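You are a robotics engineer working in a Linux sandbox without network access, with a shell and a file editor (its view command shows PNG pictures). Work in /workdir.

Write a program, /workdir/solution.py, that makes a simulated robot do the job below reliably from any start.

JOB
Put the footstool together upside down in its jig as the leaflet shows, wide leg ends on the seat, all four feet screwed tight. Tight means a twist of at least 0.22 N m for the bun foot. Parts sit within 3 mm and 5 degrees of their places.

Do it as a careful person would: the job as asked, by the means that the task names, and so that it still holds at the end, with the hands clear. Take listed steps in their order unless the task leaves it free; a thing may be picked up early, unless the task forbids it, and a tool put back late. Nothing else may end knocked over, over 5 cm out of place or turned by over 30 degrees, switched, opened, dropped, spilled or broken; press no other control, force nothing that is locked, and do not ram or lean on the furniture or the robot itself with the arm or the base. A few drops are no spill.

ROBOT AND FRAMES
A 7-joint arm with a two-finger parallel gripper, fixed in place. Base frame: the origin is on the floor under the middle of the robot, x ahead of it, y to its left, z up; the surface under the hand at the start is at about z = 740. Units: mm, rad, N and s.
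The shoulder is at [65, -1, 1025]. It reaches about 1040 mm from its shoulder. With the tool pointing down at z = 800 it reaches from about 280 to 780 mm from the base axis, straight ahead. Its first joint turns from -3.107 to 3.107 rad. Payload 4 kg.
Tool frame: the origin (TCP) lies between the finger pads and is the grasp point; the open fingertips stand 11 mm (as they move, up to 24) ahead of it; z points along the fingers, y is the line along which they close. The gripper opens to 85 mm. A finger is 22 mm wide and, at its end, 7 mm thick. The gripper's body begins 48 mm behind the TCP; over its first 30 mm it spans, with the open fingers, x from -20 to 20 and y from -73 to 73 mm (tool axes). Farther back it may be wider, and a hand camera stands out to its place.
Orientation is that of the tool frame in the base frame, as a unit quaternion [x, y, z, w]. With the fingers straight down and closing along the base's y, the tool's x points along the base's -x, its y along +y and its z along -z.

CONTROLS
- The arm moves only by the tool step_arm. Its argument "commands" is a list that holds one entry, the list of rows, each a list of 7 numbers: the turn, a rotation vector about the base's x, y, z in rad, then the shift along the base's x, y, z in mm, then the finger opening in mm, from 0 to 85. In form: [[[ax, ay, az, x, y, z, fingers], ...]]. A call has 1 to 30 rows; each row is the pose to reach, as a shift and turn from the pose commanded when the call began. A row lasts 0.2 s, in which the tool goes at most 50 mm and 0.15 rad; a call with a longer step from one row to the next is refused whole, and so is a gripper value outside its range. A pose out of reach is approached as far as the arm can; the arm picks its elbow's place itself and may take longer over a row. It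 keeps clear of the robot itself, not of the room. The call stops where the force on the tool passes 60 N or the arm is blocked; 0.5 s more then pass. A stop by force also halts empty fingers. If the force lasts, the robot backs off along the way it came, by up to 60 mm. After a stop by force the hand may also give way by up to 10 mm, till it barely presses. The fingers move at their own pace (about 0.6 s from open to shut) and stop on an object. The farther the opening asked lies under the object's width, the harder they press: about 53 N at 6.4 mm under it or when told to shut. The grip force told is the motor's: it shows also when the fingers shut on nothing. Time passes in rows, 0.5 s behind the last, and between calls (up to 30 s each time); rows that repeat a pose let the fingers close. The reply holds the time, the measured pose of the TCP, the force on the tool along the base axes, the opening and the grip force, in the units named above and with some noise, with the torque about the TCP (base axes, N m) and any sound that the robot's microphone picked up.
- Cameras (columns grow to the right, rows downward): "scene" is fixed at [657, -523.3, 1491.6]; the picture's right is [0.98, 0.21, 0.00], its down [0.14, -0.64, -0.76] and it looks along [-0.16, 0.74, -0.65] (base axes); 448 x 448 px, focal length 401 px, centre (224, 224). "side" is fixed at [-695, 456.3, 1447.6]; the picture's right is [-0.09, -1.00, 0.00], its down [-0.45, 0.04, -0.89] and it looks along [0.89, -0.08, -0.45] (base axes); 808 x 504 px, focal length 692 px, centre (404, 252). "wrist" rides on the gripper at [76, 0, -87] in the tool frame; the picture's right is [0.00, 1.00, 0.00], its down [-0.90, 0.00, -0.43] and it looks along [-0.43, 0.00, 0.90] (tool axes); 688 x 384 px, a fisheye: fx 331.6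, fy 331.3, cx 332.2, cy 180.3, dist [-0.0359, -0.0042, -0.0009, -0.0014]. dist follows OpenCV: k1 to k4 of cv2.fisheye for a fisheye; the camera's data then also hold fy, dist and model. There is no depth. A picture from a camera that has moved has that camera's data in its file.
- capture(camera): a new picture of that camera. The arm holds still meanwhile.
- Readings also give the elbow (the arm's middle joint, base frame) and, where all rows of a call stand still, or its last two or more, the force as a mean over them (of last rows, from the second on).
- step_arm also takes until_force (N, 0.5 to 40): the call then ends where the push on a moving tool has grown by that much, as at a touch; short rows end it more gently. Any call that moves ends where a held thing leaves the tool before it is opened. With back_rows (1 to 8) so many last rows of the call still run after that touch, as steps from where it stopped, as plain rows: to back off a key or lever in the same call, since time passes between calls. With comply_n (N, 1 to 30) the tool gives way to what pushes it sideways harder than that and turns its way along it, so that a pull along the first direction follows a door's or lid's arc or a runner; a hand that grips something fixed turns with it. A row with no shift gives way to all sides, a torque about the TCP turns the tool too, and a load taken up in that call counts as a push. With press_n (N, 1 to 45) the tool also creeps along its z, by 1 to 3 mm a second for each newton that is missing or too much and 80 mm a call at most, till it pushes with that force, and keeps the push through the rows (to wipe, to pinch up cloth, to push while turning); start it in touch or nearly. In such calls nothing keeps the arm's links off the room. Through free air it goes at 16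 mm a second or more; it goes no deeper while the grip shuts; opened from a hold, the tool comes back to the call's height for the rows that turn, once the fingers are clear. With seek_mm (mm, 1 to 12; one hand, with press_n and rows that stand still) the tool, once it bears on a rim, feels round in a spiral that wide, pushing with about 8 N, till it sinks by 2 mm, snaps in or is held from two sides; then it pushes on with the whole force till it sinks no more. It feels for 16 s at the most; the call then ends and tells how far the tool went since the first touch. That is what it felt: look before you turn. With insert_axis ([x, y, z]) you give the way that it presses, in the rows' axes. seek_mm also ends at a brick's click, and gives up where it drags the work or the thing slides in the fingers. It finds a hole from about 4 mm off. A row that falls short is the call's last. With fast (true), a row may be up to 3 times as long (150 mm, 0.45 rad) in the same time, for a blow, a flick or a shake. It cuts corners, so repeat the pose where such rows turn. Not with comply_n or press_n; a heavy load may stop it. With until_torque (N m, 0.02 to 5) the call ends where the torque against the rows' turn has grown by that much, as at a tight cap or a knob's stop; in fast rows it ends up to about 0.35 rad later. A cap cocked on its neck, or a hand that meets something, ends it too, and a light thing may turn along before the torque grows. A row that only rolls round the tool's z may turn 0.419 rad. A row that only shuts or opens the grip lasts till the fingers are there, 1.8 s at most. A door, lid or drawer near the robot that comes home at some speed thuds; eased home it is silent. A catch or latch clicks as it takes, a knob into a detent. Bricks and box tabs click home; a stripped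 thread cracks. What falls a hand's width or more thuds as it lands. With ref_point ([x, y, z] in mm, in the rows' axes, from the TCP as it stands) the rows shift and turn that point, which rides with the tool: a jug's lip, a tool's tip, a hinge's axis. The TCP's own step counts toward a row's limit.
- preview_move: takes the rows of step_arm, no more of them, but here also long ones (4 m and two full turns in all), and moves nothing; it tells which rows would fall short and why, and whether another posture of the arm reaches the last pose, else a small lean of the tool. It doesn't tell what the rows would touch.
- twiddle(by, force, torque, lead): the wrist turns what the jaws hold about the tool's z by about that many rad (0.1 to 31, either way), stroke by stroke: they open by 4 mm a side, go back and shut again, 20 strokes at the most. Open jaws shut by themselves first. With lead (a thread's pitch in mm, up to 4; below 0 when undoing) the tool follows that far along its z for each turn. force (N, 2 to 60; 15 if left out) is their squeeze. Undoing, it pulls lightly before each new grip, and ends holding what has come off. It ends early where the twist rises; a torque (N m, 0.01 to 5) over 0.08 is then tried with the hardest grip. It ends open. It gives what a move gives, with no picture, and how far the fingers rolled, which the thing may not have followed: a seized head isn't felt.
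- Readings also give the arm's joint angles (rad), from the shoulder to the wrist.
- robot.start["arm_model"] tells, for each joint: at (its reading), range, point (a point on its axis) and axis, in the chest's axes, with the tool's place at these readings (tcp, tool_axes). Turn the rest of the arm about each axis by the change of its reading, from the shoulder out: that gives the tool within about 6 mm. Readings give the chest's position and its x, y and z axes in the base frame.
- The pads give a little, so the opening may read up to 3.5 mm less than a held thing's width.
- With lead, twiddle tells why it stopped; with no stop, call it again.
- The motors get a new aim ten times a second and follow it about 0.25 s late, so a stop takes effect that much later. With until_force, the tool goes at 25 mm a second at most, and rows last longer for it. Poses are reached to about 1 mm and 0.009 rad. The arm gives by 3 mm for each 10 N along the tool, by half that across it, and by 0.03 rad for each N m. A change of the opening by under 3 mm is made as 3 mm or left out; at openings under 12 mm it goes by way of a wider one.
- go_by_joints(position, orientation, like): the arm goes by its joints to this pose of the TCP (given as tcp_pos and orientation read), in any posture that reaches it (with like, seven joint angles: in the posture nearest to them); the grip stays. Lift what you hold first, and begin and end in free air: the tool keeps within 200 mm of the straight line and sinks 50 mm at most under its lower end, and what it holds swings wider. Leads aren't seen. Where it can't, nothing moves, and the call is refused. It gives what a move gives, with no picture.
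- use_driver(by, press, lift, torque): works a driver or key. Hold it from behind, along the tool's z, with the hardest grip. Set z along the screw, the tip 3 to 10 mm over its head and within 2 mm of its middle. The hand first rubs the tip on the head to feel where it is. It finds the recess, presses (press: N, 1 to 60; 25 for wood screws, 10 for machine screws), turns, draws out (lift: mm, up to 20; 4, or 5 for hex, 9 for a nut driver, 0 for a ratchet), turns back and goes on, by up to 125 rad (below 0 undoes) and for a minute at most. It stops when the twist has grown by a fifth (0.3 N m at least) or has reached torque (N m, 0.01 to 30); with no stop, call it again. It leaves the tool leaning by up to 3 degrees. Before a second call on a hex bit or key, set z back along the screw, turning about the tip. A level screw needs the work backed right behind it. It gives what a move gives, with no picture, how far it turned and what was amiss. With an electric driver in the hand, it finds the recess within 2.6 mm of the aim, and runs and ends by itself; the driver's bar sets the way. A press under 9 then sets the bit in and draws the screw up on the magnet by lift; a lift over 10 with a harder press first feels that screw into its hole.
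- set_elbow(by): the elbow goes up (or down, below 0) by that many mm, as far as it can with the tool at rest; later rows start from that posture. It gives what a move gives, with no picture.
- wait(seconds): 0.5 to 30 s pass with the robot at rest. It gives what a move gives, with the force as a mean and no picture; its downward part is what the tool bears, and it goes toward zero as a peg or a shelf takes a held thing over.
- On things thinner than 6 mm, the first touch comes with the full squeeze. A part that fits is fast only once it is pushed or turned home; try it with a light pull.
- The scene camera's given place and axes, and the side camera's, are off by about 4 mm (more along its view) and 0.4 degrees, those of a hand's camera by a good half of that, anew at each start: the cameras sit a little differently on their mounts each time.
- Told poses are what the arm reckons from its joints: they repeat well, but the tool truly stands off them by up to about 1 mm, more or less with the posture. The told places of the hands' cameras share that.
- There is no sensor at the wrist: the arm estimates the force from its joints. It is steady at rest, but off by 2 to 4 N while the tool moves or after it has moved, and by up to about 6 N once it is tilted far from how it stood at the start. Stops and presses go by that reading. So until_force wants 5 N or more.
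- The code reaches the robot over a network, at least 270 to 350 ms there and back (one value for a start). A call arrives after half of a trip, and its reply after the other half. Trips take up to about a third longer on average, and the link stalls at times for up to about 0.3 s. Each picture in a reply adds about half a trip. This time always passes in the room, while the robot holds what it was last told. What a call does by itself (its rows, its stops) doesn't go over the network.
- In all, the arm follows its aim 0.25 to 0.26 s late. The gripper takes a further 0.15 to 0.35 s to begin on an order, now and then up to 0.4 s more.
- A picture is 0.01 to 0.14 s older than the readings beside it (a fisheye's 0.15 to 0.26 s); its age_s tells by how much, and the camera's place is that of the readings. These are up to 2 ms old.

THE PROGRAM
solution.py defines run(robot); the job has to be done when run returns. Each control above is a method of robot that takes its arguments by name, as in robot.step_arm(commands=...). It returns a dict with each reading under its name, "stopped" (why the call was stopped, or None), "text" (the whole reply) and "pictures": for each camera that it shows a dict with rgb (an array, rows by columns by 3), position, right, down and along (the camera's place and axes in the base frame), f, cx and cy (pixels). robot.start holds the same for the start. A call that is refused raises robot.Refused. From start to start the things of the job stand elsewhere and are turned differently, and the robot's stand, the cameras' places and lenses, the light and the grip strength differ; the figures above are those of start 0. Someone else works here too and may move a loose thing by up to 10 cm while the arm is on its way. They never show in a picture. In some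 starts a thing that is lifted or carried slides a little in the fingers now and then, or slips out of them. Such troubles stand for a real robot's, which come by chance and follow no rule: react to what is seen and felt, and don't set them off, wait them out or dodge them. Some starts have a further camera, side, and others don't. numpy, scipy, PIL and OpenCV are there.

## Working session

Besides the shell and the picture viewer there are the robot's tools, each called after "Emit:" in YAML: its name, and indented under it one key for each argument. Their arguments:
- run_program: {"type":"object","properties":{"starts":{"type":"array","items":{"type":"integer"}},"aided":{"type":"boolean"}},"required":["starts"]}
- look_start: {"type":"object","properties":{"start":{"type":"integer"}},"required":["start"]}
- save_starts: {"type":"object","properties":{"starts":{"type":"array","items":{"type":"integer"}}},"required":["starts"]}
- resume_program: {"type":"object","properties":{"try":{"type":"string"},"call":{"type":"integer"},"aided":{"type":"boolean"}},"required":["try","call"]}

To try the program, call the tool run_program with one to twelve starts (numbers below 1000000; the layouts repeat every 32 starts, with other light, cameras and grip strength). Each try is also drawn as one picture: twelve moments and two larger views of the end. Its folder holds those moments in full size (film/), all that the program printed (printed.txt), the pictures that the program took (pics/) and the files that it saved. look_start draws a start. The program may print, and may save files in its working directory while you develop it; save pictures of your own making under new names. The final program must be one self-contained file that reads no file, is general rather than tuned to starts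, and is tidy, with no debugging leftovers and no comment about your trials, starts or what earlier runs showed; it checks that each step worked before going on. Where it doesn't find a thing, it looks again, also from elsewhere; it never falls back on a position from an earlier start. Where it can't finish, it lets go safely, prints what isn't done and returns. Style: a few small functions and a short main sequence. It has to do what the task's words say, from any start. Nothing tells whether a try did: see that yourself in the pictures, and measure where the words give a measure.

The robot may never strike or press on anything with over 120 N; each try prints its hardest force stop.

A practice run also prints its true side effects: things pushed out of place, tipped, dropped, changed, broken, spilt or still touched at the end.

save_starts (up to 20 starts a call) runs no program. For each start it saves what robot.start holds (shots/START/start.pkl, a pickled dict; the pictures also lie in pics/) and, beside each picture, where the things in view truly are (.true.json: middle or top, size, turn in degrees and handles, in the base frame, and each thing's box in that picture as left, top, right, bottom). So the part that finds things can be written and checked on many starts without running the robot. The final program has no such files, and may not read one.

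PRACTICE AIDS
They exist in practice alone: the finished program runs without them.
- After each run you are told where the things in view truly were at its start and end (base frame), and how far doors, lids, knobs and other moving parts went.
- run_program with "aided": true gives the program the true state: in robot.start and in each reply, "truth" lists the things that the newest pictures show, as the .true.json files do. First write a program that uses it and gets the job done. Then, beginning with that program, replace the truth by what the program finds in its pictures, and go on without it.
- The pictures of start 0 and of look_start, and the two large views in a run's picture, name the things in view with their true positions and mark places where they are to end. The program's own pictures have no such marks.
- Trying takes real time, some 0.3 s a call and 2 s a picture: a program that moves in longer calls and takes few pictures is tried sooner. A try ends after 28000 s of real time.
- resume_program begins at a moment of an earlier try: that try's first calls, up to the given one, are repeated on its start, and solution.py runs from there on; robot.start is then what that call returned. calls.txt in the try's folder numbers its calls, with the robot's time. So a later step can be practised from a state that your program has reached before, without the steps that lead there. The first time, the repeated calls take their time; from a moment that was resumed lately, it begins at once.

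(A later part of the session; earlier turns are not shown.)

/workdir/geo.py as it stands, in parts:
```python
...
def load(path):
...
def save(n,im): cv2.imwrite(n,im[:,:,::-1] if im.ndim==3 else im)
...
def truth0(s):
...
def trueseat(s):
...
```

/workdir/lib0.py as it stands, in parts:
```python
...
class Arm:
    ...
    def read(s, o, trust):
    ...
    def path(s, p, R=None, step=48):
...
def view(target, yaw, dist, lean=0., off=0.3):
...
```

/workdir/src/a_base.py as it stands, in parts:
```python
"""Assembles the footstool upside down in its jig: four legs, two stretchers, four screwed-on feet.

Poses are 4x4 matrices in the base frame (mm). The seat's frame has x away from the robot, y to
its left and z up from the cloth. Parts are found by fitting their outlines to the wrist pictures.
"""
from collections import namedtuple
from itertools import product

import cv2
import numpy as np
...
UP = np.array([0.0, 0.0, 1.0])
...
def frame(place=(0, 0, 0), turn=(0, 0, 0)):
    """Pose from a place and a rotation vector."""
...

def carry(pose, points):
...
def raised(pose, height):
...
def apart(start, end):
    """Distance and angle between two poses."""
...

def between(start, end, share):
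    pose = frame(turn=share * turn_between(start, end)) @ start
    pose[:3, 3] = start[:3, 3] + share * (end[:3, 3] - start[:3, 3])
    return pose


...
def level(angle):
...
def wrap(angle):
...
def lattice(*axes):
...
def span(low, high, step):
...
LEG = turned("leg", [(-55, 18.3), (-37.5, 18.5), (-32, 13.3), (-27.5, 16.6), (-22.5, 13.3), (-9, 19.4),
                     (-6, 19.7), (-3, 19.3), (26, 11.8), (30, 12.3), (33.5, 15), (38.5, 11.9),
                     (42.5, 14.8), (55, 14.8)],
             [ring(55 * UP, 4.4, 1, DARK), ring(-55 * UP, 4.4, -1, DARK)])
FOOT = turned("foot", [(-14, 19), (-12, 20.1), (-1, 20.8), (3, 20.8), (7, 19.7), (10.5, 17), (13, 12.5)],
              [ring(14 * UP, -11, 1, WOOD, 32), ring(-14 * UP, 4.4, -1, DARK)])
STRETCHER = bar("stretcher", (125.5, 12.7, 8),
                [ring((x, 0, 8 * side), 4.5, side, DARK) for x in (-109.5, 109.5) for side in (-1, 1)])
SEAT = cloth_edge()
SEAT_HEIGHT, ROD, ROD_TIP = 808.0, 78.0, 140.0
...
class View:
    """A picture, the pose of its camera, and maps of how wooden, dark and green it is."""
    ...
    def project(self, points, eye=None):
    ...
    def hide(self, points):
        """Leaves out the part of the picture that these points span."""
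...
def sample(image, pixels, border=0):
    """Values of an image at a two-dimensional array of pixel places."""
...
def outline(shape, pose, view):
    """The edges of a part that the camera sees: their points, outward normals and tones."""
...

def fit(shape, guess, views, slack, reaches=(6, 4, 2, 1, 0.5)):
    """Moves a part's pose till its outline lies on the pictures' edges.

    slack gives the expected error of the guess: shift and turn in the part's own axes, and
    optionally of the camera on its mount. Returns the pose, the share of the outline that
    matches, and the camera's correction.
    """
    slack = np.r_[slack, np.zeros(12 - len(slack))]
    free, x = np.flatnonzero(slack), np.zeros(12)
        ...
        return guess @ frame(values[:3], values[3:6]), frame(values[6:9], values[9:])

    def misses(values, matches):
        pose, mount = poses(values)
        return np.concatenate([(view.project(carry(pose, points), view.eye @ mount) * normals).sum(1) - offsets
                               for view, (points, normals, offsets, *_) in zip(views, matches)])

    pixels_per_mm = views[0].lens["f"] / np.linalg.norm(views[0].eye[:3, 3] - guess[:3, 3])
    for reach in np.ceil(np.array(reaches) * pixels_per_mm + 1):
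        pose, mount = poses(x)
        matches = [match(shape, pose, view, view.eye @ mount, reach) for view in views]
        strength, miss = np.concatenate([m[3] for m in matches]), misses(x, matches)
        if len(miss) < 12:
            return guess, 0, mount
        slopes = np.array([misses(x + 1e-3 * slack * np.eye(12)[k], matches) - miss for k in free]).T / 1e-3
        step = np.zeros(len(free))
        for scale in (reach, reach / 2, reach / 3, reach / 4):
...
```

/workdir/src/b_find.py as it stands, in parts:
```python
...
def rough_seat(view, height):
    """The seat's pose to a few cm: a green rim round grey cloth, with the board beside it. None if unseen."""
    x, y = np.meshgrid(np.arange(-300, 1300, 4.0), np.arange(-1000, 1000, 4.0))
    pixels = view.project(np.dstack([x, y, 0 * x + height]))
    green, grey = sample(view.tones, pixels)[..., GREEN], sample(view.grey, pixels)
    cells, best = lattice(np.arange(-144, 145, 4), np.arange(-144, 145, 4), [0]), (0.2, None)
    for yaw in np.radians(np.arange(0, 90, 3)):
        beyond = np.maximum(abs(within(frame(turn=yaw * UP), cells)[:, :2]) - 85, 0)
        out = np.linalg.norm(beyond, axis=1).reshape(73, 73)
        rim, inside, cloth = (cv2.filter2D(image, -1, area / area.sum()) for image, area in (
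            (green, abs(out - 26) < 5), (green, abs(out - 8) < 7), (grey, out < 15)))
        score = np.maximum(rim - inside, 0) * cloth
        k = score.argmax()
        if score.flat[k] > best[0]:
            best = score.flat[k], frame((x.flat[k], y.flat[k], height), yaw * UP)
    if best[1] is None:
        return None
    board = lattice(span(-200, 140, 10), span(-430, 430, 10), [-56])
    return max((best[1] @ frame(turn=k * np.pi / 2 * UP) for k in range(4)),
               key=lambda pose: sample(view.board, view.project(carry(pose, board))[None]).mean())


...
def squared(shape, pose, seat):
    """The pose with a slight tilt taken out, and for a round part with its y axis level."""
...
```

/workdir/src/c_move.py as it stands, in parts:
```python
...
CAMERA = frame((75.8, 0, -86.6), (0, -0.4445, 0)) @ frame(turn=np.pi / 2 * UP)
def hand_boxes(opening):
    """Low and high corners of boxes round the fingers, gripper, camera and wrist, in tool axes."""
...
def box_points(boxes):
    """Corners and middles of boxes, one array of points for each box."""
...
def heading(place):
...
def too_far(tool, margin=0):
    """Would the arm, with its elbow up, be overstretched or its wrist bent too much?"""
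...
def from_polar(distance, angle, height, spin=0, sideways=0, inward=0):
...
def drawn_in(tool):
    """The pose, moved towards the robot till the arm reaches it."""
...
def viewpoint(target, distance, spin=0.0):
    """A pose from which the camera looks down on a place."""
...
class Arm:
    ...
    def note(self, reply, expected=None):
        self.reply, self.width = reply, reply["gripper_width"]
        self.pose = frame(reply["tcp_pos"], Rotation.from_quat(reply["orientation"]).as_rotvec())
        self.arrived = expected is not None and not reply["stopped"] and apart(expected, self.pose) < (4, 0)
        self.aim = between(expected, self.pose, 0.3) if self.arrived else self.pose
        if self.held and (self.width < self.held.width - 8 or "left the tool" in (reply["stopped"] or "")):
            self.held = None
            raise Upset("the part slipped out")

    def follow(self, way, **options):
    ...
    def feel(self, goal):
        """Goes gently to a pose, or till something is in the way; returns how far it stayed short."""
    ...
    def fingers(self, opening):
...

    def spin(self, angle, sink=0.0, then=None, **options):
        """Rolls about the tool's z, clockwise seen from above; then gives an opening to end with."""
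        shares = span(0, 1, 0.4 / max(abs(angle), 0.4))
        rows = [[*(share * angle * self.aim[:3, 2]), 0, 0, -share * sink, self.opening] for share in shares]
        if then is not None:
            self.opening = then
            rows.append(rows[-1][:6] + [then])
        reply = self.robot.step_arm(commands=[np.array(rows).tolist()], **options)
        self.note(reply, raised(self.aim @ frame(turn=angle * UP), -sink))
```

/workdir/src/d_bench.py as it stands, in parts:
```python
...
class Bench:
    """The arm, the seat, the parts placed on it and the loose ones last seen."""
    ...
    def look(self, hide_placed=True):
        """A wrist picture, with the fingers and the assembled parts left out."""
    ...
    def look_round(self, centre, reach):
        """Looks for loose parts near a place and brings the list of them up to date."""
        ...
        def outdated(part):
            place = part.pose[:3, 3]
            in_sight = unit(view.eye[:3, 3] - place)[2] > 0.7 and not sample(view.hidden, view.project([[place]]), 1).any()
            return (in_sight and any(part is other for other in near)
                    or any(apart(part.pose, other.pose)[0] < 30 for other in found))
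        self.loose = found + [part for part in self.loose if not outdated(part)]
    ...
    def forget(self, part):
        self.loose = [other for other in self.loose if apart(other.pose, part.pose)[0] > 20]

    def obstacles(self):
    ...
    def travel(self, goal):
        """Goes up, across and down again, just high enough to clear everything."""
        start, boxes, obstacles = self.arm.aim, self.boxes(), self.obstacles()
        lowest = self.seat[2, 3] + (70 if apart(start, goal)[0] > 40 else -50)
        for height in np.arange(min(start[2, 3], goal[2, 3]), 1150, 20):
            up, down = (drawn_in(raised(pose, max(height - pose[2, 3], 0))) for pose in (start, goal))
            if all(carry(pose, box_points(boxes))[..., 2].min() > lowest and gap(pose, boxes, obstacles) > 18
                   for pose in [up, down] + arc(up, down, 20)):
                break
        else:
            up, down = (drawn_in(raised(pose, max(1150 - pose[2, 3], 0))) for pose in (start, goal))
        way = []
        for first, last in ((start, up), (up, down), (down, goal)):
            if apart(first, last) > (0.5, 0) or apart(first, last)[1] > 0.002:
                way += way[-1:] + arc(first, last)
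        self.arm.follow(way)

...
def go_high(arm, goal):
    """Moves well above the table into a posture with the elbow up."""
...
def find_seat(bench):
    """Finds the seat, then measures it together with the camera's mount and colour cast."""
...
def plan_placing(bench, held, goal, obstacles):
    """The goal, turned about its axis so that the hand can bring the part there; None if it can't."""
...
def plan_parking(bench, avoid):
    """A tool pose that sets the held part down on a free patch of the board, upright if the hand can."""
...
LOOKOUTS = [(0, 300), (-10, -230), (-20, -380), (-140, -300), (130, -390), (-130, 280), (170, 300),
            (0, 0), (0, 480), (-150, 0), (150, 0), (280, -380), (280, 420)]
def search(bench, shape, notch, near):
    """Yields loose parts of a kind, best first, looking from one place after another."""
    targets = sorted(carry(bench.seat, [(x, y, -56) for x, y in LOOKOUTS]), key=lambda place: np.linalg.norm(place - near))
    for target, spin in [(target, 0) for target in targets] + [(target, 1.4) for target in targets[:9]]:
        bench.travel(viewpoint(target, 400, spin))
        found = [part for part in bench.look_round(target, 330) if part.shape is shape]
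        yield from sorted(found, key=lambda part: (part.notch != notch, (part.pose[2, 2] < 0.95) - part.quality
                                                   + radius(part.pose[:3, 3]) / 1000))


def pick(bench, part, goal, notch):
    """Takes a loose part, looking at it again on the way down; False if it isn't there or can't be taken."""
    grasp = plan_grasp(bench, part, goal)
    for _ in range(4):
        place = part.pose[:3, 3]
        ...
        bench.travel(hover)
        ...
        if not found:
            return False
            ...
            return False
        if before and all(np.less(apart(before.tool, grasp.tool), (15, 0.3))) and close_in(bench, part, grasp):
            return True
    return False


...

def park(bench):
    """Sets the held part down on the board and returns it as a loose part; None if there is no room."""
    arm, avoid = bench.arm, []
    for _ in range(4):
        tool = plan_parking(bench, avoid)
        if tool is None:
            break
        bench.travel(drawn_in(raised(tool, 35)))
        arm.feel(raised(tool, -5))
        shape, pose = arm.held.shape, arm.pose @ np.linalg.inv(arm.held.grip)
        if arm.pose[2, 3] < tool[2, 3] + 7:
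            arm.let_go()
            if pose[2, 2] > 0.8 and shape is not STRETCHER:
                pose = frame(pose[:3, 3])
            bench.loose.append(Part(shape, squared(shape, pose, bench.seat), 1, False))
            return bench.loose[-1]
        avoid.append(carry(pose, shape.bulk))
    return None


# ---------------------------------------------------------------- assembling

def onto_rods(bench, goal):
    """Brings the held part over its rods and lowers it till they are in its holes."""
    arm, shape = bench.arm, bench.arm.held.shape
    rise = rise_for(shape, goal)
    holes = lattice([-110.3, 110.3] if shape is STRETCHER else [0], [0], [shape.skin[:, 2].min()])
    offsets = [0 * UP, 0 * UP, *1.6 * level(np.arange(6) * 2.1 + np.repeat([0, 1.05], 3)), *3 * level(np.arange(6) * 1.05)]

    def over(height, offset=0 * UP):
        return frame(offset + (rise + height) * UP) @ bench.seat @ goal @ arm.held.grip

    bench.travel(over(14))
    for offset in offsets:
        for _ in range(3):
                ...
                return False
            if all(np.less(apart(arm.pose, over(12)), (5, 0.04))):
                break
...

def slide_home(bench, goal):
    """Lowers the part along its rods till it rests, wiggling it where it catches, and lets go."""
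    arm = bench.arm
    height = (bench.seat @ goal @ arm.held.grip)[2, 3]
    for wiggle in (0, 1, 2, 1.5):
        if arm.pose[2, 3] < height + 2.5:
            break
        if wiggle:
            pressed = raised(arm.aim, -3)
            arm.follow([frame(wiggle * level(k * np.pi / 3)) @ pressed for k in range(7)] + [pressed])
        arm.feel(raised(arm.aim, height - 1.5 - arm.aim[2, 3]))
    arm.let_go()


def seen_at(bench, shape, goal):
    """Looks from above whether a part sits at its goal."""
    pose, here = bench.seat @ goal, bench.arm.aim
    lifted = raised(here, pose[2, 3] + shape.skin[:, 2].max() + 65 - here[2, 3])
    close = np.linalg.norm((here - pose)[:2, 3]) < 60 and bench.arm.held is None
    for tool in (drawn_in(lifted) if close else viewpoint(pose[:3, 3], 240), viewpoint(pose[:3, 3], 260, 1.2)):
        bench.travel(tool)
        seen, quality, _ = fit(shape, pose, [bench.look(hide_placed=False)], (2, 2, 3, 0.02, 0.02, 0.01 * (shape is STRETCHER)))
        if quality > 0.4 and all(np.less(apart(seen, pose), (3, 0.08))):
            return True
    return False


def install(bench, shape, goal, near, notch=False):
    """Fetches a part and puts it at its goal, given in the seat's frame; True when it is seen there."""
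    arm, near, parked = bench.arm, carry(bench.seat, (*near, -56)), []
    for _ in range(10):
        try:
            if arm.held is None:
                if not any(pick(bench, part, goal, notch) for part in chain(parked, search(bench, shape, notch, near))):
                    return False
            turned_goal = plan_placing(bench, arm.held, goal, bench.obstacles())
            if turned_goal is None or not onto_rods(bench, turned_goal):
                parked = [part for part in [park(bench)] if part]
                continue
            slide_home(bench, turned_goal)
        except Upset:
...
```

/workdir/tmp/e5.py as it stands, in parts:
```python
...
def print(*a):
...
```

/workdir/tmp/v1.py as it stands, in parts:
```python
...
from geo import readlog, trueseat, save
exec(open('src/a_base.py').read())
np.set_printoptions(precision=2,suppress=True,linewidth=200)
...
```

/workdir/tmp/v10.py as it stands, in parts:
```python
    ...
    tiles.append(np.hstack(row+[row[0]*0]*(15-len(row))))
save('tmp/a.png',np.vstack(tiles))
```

```bash
cd /workdir && python3 - <<'E'
import re
def sub(f,pairs):
    s=open(f).read()
    for a,b in pairs:
        assert a in s,(f,a)
        s=s.replace(a,b)
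    open(f,'w').write(s)
sub('src/a_base.py',[
("from collections import namedtuple\nfrom itertools import product\n","from collections import namedtuple\nfrom contextlib import suppress\nfrom itertools import product\n"),
('''def between(start, end, share):''','''def close(start, end, distance, angle=np.inf):
    return all(np.less(apart(start, end), (distance, angle)))


def between(start, end, share):'''),
("def fit(shape, guess, views, slack, reaches=(6, 4, 2, 1, 0.5)):","def fit(shape, guess, views, slack, sweeps=(6, 4, 2, 1, 0.5)):"),
("np.array(reaches) * pixels_per_mm","np.array(sweeps) * pixels_per_mm"),
])
for f in ('src/c_move.py','src/d_bench.py'):
    s=open(f).read(); s=re.sub(r'\bradius\(','how_far(',s); open(f,'w').write(s)
sub('src/c_move.py',[
("apart(expected, self.pose) < (4, 0)","close(expected, self.pose, 4, 0.1)"),
('''    def spin(self, angle, sink=0.0, then=None, **options):
        """Rolls about the tool's z, clockwise seen from above; then gives an opening to end with."""
        shares = span(0, 1, 0.4 / max(abs(angle), 0.4))
        rows = [[*(share * angle * self.aim[:3, 2]), 0, 0, -share * sink, self.opening] for share in shares]
        if then is not None:
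            self.opening = then
            rows.append(rows[-1][:6] + [then])
        reply = self.robot.step_arm(commands=[np.array(rows).tolist()], **options)
        self.note(reply, raised(self.aim @ frame(turn=angle * UP), -sink))
''','''    def spin(self, wrist, place, openings, **options):
        """Rolls the wrist joint to an angle, with one opening on the way and one at the end; returns the roll made."""
        before = self.reply["joint angles"][6]
        angle, shift = before - wrist, place - self.aim[:3, 3]
        rows = [[*(share * angle * self.aim[:3, 2]), *(share * shift), openings[0]]
                for share in span(0, 1, 0.4 / max(abs(angle), 0.4))]
        self.opening = openings[1]
        reply = self.robot.step_arm(commands=[np.array(rows + [rows[-1][:6] + [self.opening]]).tolist()], **options)
        self.note(reply, frame(shift) @ self.aim @ frame(turn=angle * UP))
        return before - reply["joint angles"][6]
'''),
])
sub('src/d_bench.py',[
("any(apart(part.pose, other.pose)[0] < 30 for other in found)","any(close(part.pose, other.pose, 30) for other in found)"),
("if apart(other.pose, part.pose)[0] > 20]","if not close(other.pose, part.pose, 20)]"),
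("(70 if apart(start, goal)[0] > 40 else -50)","(-50 if close(start, goal, 40) else 70)"),
("if apart(first, last) > (0.5, 0) or apart(first, last)[1] > 0.002:","if not close(first, last, 0.5, 0.002):"),
("all(np.less(apart(before.tool, grasp.tool), (15, 0.3)))","close(before.tool, grasp.tool, 15, 0.3)"),
("all(np.less(apart(arm.pose, over(12)), (5, 0.04)))","close(arm.pose, over(12), 5, 0.04)"),
('''    """Yields loose parts of a kind, best first, looking from one place after another."""
    targets = sorted(carry(bench.seat, [(x, y, -56) for x, y in LOOKOUTS]), key=lambda place: np.linalg.norm(place - near))
    for target, spin in [(target, 0) for target in targets] + [(target, 1.4) for target in targets[:9]]:
        bench.travel(viewpoint(target, 400, spin))
        found = [part for part in bench.look_round(target, 330) if part.shape is shape]
        yield from sorted(found, key=lambda part: (part.notch != notch, (part.pose[2, 2] < 0.95) - part.quality
                                                   + how_far(part.pose[:3, 3]) / 1000))
''','''    """Yields loose parts of a kind: those seen before, then those seen from one lookout after another."""
    def ranked(parts):
        return sorted((part for part in parts if part.shape is shape), key=lambda part: (
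            part.notch != notch, (part.pose[2, 2] < 0.95) - part.quality + how_far(part.pose[:3, 3]) / 1000))

    yield from ranked(part for part in bench.loose if part.quality > 0.7)
    targets = sorted(carry(bench.seat, [(x, y, -56) for x, y in LOOKOUTS]), key=lambda place: np.linalg.norm(place - near))
    for target, spin in [(target, 0) for target in targets] + [(target, 1.4) for target in targets[:9]]:
        bench.travel(viewpoint(target, 400, spin))
        yield from ranked(bench.look_round(target, 330))
'''),
])
s=open('src/d_bench.py').read()
s=s[:s.index('def park(bench):')]+'''def park(bench):
    """Sets the held part down on a free patch of the board; False if there is none."""
    arm, avoid = bench.arm, []
    for _ in range(4):
        tool = plan_parking(bench, avoid)
        if tool is None:
            break
        bench.travel(drawn_in(raised(tool, 35)))
        arm.feel(raised(tool, -5))
        shape, pose = arm.held.shape, arm.pose @ np.linalg.inv(arm.held.grip)
        if arm.pose[2, 3] < tool[2, 3] + 7:
            arm.let_go()
            if pose[2, 2] > 0.8 and shape is not STRETCHER:
                pose = frame(pose[:3, 3])
            bench.loose.append(Part(shape, squared(shape, pose, bench.seat), 1, False))
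            return True
        avoid.append(carry(pose, shape.bulk))
    return False


def recover(bench):
    """Takes the hand up out of the way, open unless it still holds its part."""
    arm = bench.arm
    with suppress(Upset):
        if arm.held is None:
            arm.fingers(min(arm.width + 20, 85))
    high = from_polar(np.clip(how_far(arm.pose[:3, 3]), 350, 530), heading(arm.pose[:3, 3]), 1110)
    with suppress(Upset):
        bench.travel(high)
    with suppress(Upset):
        go_high(arm, high)


''' + s[s.index('# ---------------------------------------------------------------- assembling'):s.index('def slide_home')] + '''def slide_home(bench, goal):
    """Lowers the part along its rods, wiggling it where it catches, and lets go; True if it went all the way."""
    arm = bench.arm
    height = (bench.seat @ goal @ arm.held.grip)[2, 3]
    for wiggle in (0, 1, 2, 1.5):
        if arm.pose[2, 3] < height + 2.5:
            break
        if wiggle:
            pressed = raised(arm.aim, -3)
            arm.follow([frame(wiggle * level(k * np.pi / 3)) @ pressed for k in range(7)] + [pressed])
        arm.feel(raised(arm.aim, height - 1.5 - arm.aim[2, 3]))
    arm.let_go()
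    return arm.pose[2, 3] < height + 2.5


def seen_at(bench, shape, goal):
    """Looks from above whether a part sits at its goal."""
    pose, here = bench.seat @ goal, bench.arm.aim
    lifted = raised(here, pose[2, 3] + shape.skin[:, 2].max() + 65 - here[2, 3])
    above = np.linalg.norm((here - pose)[:2, 3]) < 60
    for tool in (drawn_in(lifted) if above else viewpoint(pose[:3, 3], 240), viewpoint(pose[:3, 3], 260, 1.2)):
        bench.travel(tool)
        slack = (2, 2, 3, 0.02, 0.02, 0.01 * (shape is STRETCHER))
        seen, quality, _ = fit(shape, pose, [bench.look(hide_placed=False)], slack)
        if quality > 0.4 and close(seen, pose, 3, 0.08):
            return True
    return False


def install(bench, shape, goal, near, notch=False):
    """Fetches a part and puts it at its goal, given in the seat's frame; False if that fails."""
    arm, near, let_go = bench.arm, carry(bench.seat, (*near, -56)), False
    for _ in range(12):
        try:
            if let_go and seen_at(bench, shape, goal):
                return True
            if let_go:
                let_go = bench.placed.pop() is None
            if arm.held is None and not any(pick(bench, part, goal, notch) for part in search(bench, shape, notch, near)):
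                return False
            turned_goal = plan_placing(bench, arm.held, goal, bench.obstacles())
            if turned_goal is not None and onto_rods(bench, turned_goal):
                home, let_go = slide_home(bench, turned_goal), True
                bench.placed.append((shape, goal))
                if seen_at(bench, shape, goal) or home:
                    return True
            elif not park(bench):
                return False
        except Upset:
            near = arm.pose[:3, 3]
            if not let_go and arm.held is None and np.linalg.norm((arm.pose - bench.seat @ goal)[:2, 3]) < 70:
                let_go = True
                bench.placed.append((shape, goal))
            recover(bench)
    return False


def screw(bench, goal):
    """Runs a foot down its thread with a light grip, then tightens it with the hardest; True when it is tight."""
    arm, centre, rolled = bench.arm, (bench.seat @ goal)[:3, 3], 0
    for outward in np.arange(0, 0.5, 0.01):
        tool = from_polar(0, heading(centre), 0, 0, 0, -outward)
        tool[:3, 3] = centre - 14 * tool[:3, 2]
        if not too_far(tool):
            break

    def place(turn):
        return tool[:3, 3] - min(turn * PITCH / 2 / np.pi, THREAD) * UP

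    arm.opening = 60
    bench.travel(tool)
    for _ in range(6):
        arm.spin(2.9, place(rolled), (52, 39.5))
        rolled += arm.spin(-2.9, place(rolled + 5.8), (39.5, 39.5), until_torque=0.5)
        if arm.reply["stopped"] and rolled > 20:
            break
    for torque in (0.45, 0.45, 0.4, 0.35, 0.3):
        arm.note(bench.robot.twiddle(by=4, force=25, torque=torque, lead=PITCH))
        tight = "rose to the torque" in (arm.reply["stopped"] or "")
        if tight:
            break
    arm.spin(0, arm.aim[:3, 3], (60, 60))
    return tight and seen_at(bench, FOOT, raised(goal, -THREAD))


def fasten(bench, goal):
    for _ in range(3):
        try:
            if screw(bench, goal):
                return True
        except Upset:
            recover(bench)
    return False


def assemble(bench):
    """Does the leaflet's steps in their order; returns the step that failed, or None."""
    if not find_seat(bench):
        return "finding the seat"
    rods = lattice((ROD, -ROD), (-ROD, ROD))
    for rod in rods:
        if not install(bench, LEG, frame((*rod, 55)), (0, 300)):
            return "setting the legs on their rods"
    for notch_up, angle in ((True, -np.pi / 4), (False, np.pi / 4)):
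        if not install(bench, STRETCHER, frame(118 * UP, angle * UP), (-10, -230), notch_up):
            return "laying the stretchers on the legs"
    for rod in rods:
        if not (install(bench, FOOT, frame((*rod, 145)), (-20, -380)) and fasten(bench, frame((*rod, 145)))):
            return "screwing on the feet"
    return None


def run(robot):
    bench = Bench(robot)
    try:
        failed = assemble(bench)
    except (Upset, robot.Refused) as trouble:
        failed = f"the step under way ({trouble})"
    if bench.seat is not None:
        with suppress(Upset, robot.Refused):
            if bench.arm.held:
                park(bench)
            recover(bench)
    print(f"Not done: {failed}, and what follows it." if failed else "The footstool is assembled and its feet are tight.")
'''
s=s.replace('''# ---------------------------------------------------------------- assembling
''','''# ---------------------------------------------------------------- assembling

PITCH, THREAD = 1.25, 5.0

''')
open('src/d_bench.py','w').write(s)
E
cat > tmp/vlib.py <<'E'
import sys; sys.path.insert(0,'.')
from geo import readlog, trueseat, save, truth0
exec(''.join(open(f'src/{n}.py').read() for n in ('a_base','b_find','c_move','d_bench')))
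np.set_printoptions(precision=2,suppress=True,linewidth=200)
import time, pickle
NAME={'leg':' leg','foot':'bun','stretcher':'stretcher'}
def draw(view,items,z=2):
    im=cv2.resize((255*(view.lens['rgb']/255)**.7).astype('u1'),None,fx=z,fy=z,interpolation=cv2.INTER_CUBIC)
    im[cv2.resize(view.hidden,None,fx=z,fy=z)>.5,1]+=25
    for it in items:
        shape,pose=it[:2]
        pts,_,tones=outline(shape,pose,view)
        for p in view.project(carry(pose,pts)):
            x,y=((p+.5)*z-.5).round().astype(int)
            if 0<=y<im.shape[0] and 0<=x<im.shape[1]: im[y,x]=(0,255,255)
        if len(it)>2: cv2.putText(im,f'{shape.name[0]}{it[2]:.2f}',tuple((view.project(pose[:3,3])*z+[12,0]).astype(int).tolist()),0,.45,(255,255,0),1)
    return im
def calib(L,s):
    c,yaw=trueseat(s); g=frame([*c,808],yaw*UP)
    I=[i for i,(n,k,o) in enumerate(L[:14]) if n=='capture' and 'wrist' in o['pictures']]
    V=[mk(L,i) for i in I]; V=[v for v in V if fit(SEAT,g,[v],[4,4,1,0,0,.02])[1]>.6]
    seat,q,m=fit(SEAT,g,V,[10,10,.7,0,0,.1,2,2,2,.005,.005,.005])
    px=np.vstack([sample(v.rgb,v.project(carry(seat,lattice(span(-60,60,10),span(-60,60,10),[0])))[None])[0] for v in V])
    w=np.median(px/px.mean(1,keepdims=True),0)
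    return seat,m,w
def mk(L,i,mount=np.eye(4),white=1.):
    v=View(L[i][2]['pictures']['wrist'],mount,white)
    w=[o['gripper_width'] for _,_,o in L[:i] if 'gripper_width' in o][-1]
    v.tool=v.told@np.linalg.inv(CAMERA)
    for p in box_points(hand_boxes(w)[:10]): v.hide(carry(v.tool,p))
    return v
def sheet(ims,cols=2,out='tmp/a.png'):
    while len(ims)%cols: ims.append(ims[0]*0)
    save(out,np.vstack([np.hstack(ims[i:i+cols]) for i in range(0,len(ims),cols)]))
E
cat > tmp/t1.py <<'E'
exec(open('tmp/vlib.py').read())
for s in range(32):
    st=pickle.load(open(f'shots/{s}/start.pkl','rb'))
    c,yaw=trueseat(s); out=[]
    tool=frame(st['tcp_pos'],Rotation.from_quat(st['orientation']).as_rotvec())
    cam=np.linalg.inv(tool)@View(st['pictures']['wrist']).told
    for n,p in st['pictures'].items():
        t=time.time(); g=rough_seat(View(p),808)
        out.append(f"{n}: "+('None' if g is None else f"{np.linalg.norm(g[:2,3]-c):.0f}mm {np.degrees(wrap(np.arctan2(g[1,0],g[0,0])-yaw)):.0f}deg")+f" {time.time()-t:.1f}s")
    print(s,' | '.join(out),np.round(apart(cam,CAMERA),3))
E
python3 tmp/t1.py
```

```text
0 scene: 12mm 0deg 1.4s | wrist: 3mm 0deg 1.5s | side: 1mm 0deg 1.1s [0.83 0.  ]
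1 scene: 10mm 0deg 1.1s | wrist: 2mm 0deg 1.1s | side: 10mm 0deg 1.1s [0.78 0.  ]
2 scene: 19mm 0deg 1.2s | wrist: 6mm 0deg 1.1s | side: 10mm 0deg 1.0s [0.46 0.  ]
3 scene: 8mm 0deg 1.1s | wrist: 2mm 0deg 1.1s | side: 7mm 0deg 1.1s [0.5 0. ]
4 scene: 18mm 0deg 1.0s | wrist: 0mm -180deg 1.0s | side: 17mm 0deg 1.0s [0.68 0.  ]
5 scene: 8mm 0deg 1.1s | wrist: 1mm 0deg 1.1s | side: 7mm 0deg 1.1s [0.48 0.  ]
6 scene: 10mm 0deg 1.0s | wrist: 2mm 0deg 1.1s | side: 5mm 0deg 1.1s [0.42 0.  ]
7 scene: 4mm 0deg 1.1s | wrist: 0mm 0deg 1.1s | side: 11mm 0deg 1.1s [0.71 0.  ]
8 scene: 10mm 0deg 1.1s | wrist: 4mm 0deg 1.1s | side: 8mm 0deg 1.1s [0.57 0.  ]
9 scene: 16mm 0deg 1.1s | wrist: 2mm 0deg 1.1s | side: 10mm 0deg 1.0s [0.66 0.  ]
10 scene: 7mm 0deg 1.0s | wrist: 5mm 0deg 1.1s | side: 5mm 0deg 1.1s [0.62 0.  ]
11 scene: 16mm 0deg 1.1s | wrist: 0mm 0deg 1.1s | side: 12mm 0deg 1.1s [0.48 0.  ]
12 scene: 17mm 0deg 1.1s | wrist: 7mm 0deg 1.2s | side: 10mm 0deg 1.4s [0.68 0.  ]
13 scene: 8mm 0deg 1.4s | wrist: 1mm 0deg 1.3s | side: 6mm 0deg 1.1s [1.02 0.  ]
14 scene: 14mm 0deg 1.2s | wrist: 3mm 0deg 1.1s | side: 5mm 0deg 1.1s [0.81 0.  ]
15 scene: 17mm 0deg 1.1s | wrist: 7mm 0deg 1.0s | side: 4mm 0deg 1.1s [0.58 0.  ]
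16 scene: 12mm 0deg 1.1s | wrist: 4mm 0deg 1.0s | side: 12mm 0deg 1.0s [0.88 0.  ]
17 scene: 17mm 0deg 1.0s | wrist: 3mm 0deg 1.0s | side: 9mm 0deg 1.1s [0.61 0.  ]
18 scene: 14mm 0deg 1.1s | wrist: 0mm 0deg 1.1s | side: 9mm 0deg 1.0s [0.64 0.  ]
19 scene: 11mm 0deg 1.1s | wrist: 2mm 0deg 1.0s | side: 8mm 0deg 1.0s [0.93 0.  ]
20 scene: 8mm 0deg 1.0s | wrist: 6mm 0deg 1.0s | side: 14mm 0deg 1.0s [0.61 0.  ]
21 scene: 6mm 0deg 1.0s | wrist: 4mm 0deg 1.0s | side: None 1.0s [0.66 0.  ]
22 scene: 20mm 0deg 1.0s | wrist: 6mm -3deg 1.0s | side: None 1.0s [0.81 0.  ]
23 scene: 6mm 0deg 1.0s | wrist: 2mm 0deg 1.0s | side: 14mm 0deg 1.0s [0.51 0.  ]
24 scene: 8mm 0deg 1.1s | wrist: 9mm 0deg 1.1s | side: 8mm 0deg 1.3s [0.95 0.  ]
25 scene: 13mm 0deg 1.1s | wrist: 3mm 0deg 1.0s | side: 8mm 0deg 1.1s [0.65 0.  ]
26 scene: 6mm 0deg 1.0s | wrist: None 1.0s | side: None 1.0s [0.59 0.  ]
27 scene: 17mm 0deg 1.4s | wrist: 10mm 0deg 1.1s | side: 8mm 0deg 1.1s [1.08 0.  ]
28 scene: 13mm 0deg 1.2s | wrist: 6mm 0deg 1.4s | side: 8mm 0deg 1.4s [0.68 0.  ]
29 scene: 2mm 0deg 1.1s | wrist: 6mm 0deg 1.1s | side: 4mm 0deg 1.1s [0.77 0.  ]
30 scene: 5mm 0deg 1.1s | wrist: 5mm 0deg 1.0s | side: 9mm 0deg 1.1s [0.67 0.  ]
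31 scene: 13mm 0deg 1.1s | wrist: 7mm 0deg 1.1s | side: None 1.1s [0.63 0.  ]
```

```bash
cd /workdir && python3 - <<'E'
s=open('src/b_find.py').read()
a='''    return max((best[1] @ frame(turn=k * np.pi / 2 * UP) for k in range(4)),
               key=lambda pose: sample(view.board, view.project(carry(pose, board))[None]).mean())'''
b='''    poses = [best[1] @ frame(turn=k * np.pi / 2 * UP) for k in range(4)]
    return max((pose for pose in poses if pose[:2, 0] @ pose[:2, 3] >= 0),
               key=lambda pose: sample(view.board, view.project(carry(pose, board))[None]).mean())'''
assert a in s
open('src/b_find.py','w').write(s.replace(a,b))
E
cat shots/0/pics/000_scene.true.json | head -c 1800; echo; python3 - <<'E'
import sys; sys.path.insert(0,'/workdir')
import os; os.chdir('/workdir')
from geo import *
for s in (0,6,13,30,12):
    print(s,[(t['name'][:6],t['centre'],t['yaw'],t['tilt'],t.get('size')) for t in truth0(s) if t['tilt']%180])
import collections
print(collections.Counter(len(truth0(s)) for s in range(32)))
for s in range(32):
    c,yaw=trueseat(s); print(round(np.degrees(yaw-np.arctan2(c[1],c[0]))),end=' ')
E
```

```text
{"time_s": 0.0, "things": [{"name": "turned stool leg", "centre": [253.0, 576.0, 807.0], "size": [39.0, 39.0, 110.0], "yaw": 174.0, "tilt": 0, "foot_top_z": [752.0, 862.0], "box": [170, 137, 183, 172]}, {"name": "turned stool leg", "centre": [379.0, 543.0, 807.0], "size": [39.0, 39.0, 110.0], "yaw": 77.0, "tilt": 0, "foot_top_z": [752.0, 862.0], "box": [205, 146, 217, 182]}, {"name": "turned stool leg", "centre": [153.0, 518.0, 807.0], "size": [39.0, 39.0, 110.0], "yaw": 68.0, "tilt": 0, "foot_top_z": [752.0, 862.0], "box": [134, 143, 149, 177]}, {"name": "turned stool leg", "centre": [391.0, 678.0, 807.0], "size": [39.0, 39.0, 110.0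], "yaw": 180.0, "tilt": 0, "foot_top_z": [752.0, 862.0], "box": [218, 127, 229, 161]}, {"name": "notched stretcher", "centre": [654.0, 195.0, 760.0], "size": [253.0, 26.0, 16.0], "yaw": 45.0, "tilt": 0, "foot_top_z": [752.0, 768.0], "box": [240, 242, 325, 292]}, {"name": "notched stretcher", "centre": [700.0, 149.0, 760.0], "size": [253.0, 26.0, 16.0], "yaw": 45.0, "tilt": 180, "foot_top_z": [752.0, 768.0], "box": [256, 257, 344, 311]}, {"name": "bun foot", "centre": [704.0, -57.0, 766.0], "size": [42.0, 42.0, 28.0], "yaw": 77.0, "tilt": 0, "foot_top_z": [752.0, 780.0], "box": [285, 345, 307, 368]}, {"name": "bun foot", "centre": [796.0, -63.0, 754.0], "size": [42.0, 42.0, 28.0], "yaw": -70.0, "tilt": 0, "foot_top_z": [740.0, 768.0], "box": [331, 360, 354, 383]}, {"name": "bun foot", "centre": [586.0, -36.0, 761.0], "size": [42.0, 42.0, 28.0], "yaw": -49.0, "tilt": 42, "foot_top_z": [735.0, 786.0], "box": [230, 327, 251, 348]}, {"name": "bun foot", "centre": [893.0, 197.0, 761.0], "size": [42.0, 42.0, 28.0], "yaw": -38.0, "tilt": 43, "foot_top_z": [734.0, 788.0], "box": [374, 271, 393, 288]}]}
0 [('bun fo', [586.0, -36.0, 761.0], -49.0, 42, [42.0, 42.0, 28.0]), ('bun fo', [893.0, 197.0, 761.0], -38.0, 43, [42.0, 42.0, 28.0])]
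6 [('turned', [438.0, 604.0, 759.0], 136.0, 94, [39.0, 39.0, 110.0])]
13 [('turned', [442.0, 619.0, 759.0], 140.0, 94, [39.0, 39.0, 110.0]), ('bun fo', [773.0, -64.0, 757.0], 154.0, 13, [42.0, 42.0, 28.0])]
30 [('turned', [435.0, 626.0, 759.0], -41.0, 94, [39.0, 39.0, 110.0]), ('bun fo', [851.0, 21.0, 759.0], 54.0, 28, [42.0, 42.0, 28.0])]
12 [('bun fo', [920.0, 27.0, 761.0], -163.0, 42, [42.0, 42.0, 28.0])]
Counter({12: 18, 10: 8, 13: 6})
12 16 11 19 10 12 19 8 19 4 3 13 16 14 14 12 14 14 10 19 14 8 3 21 9 9 3 9 13 16 14 19 
```

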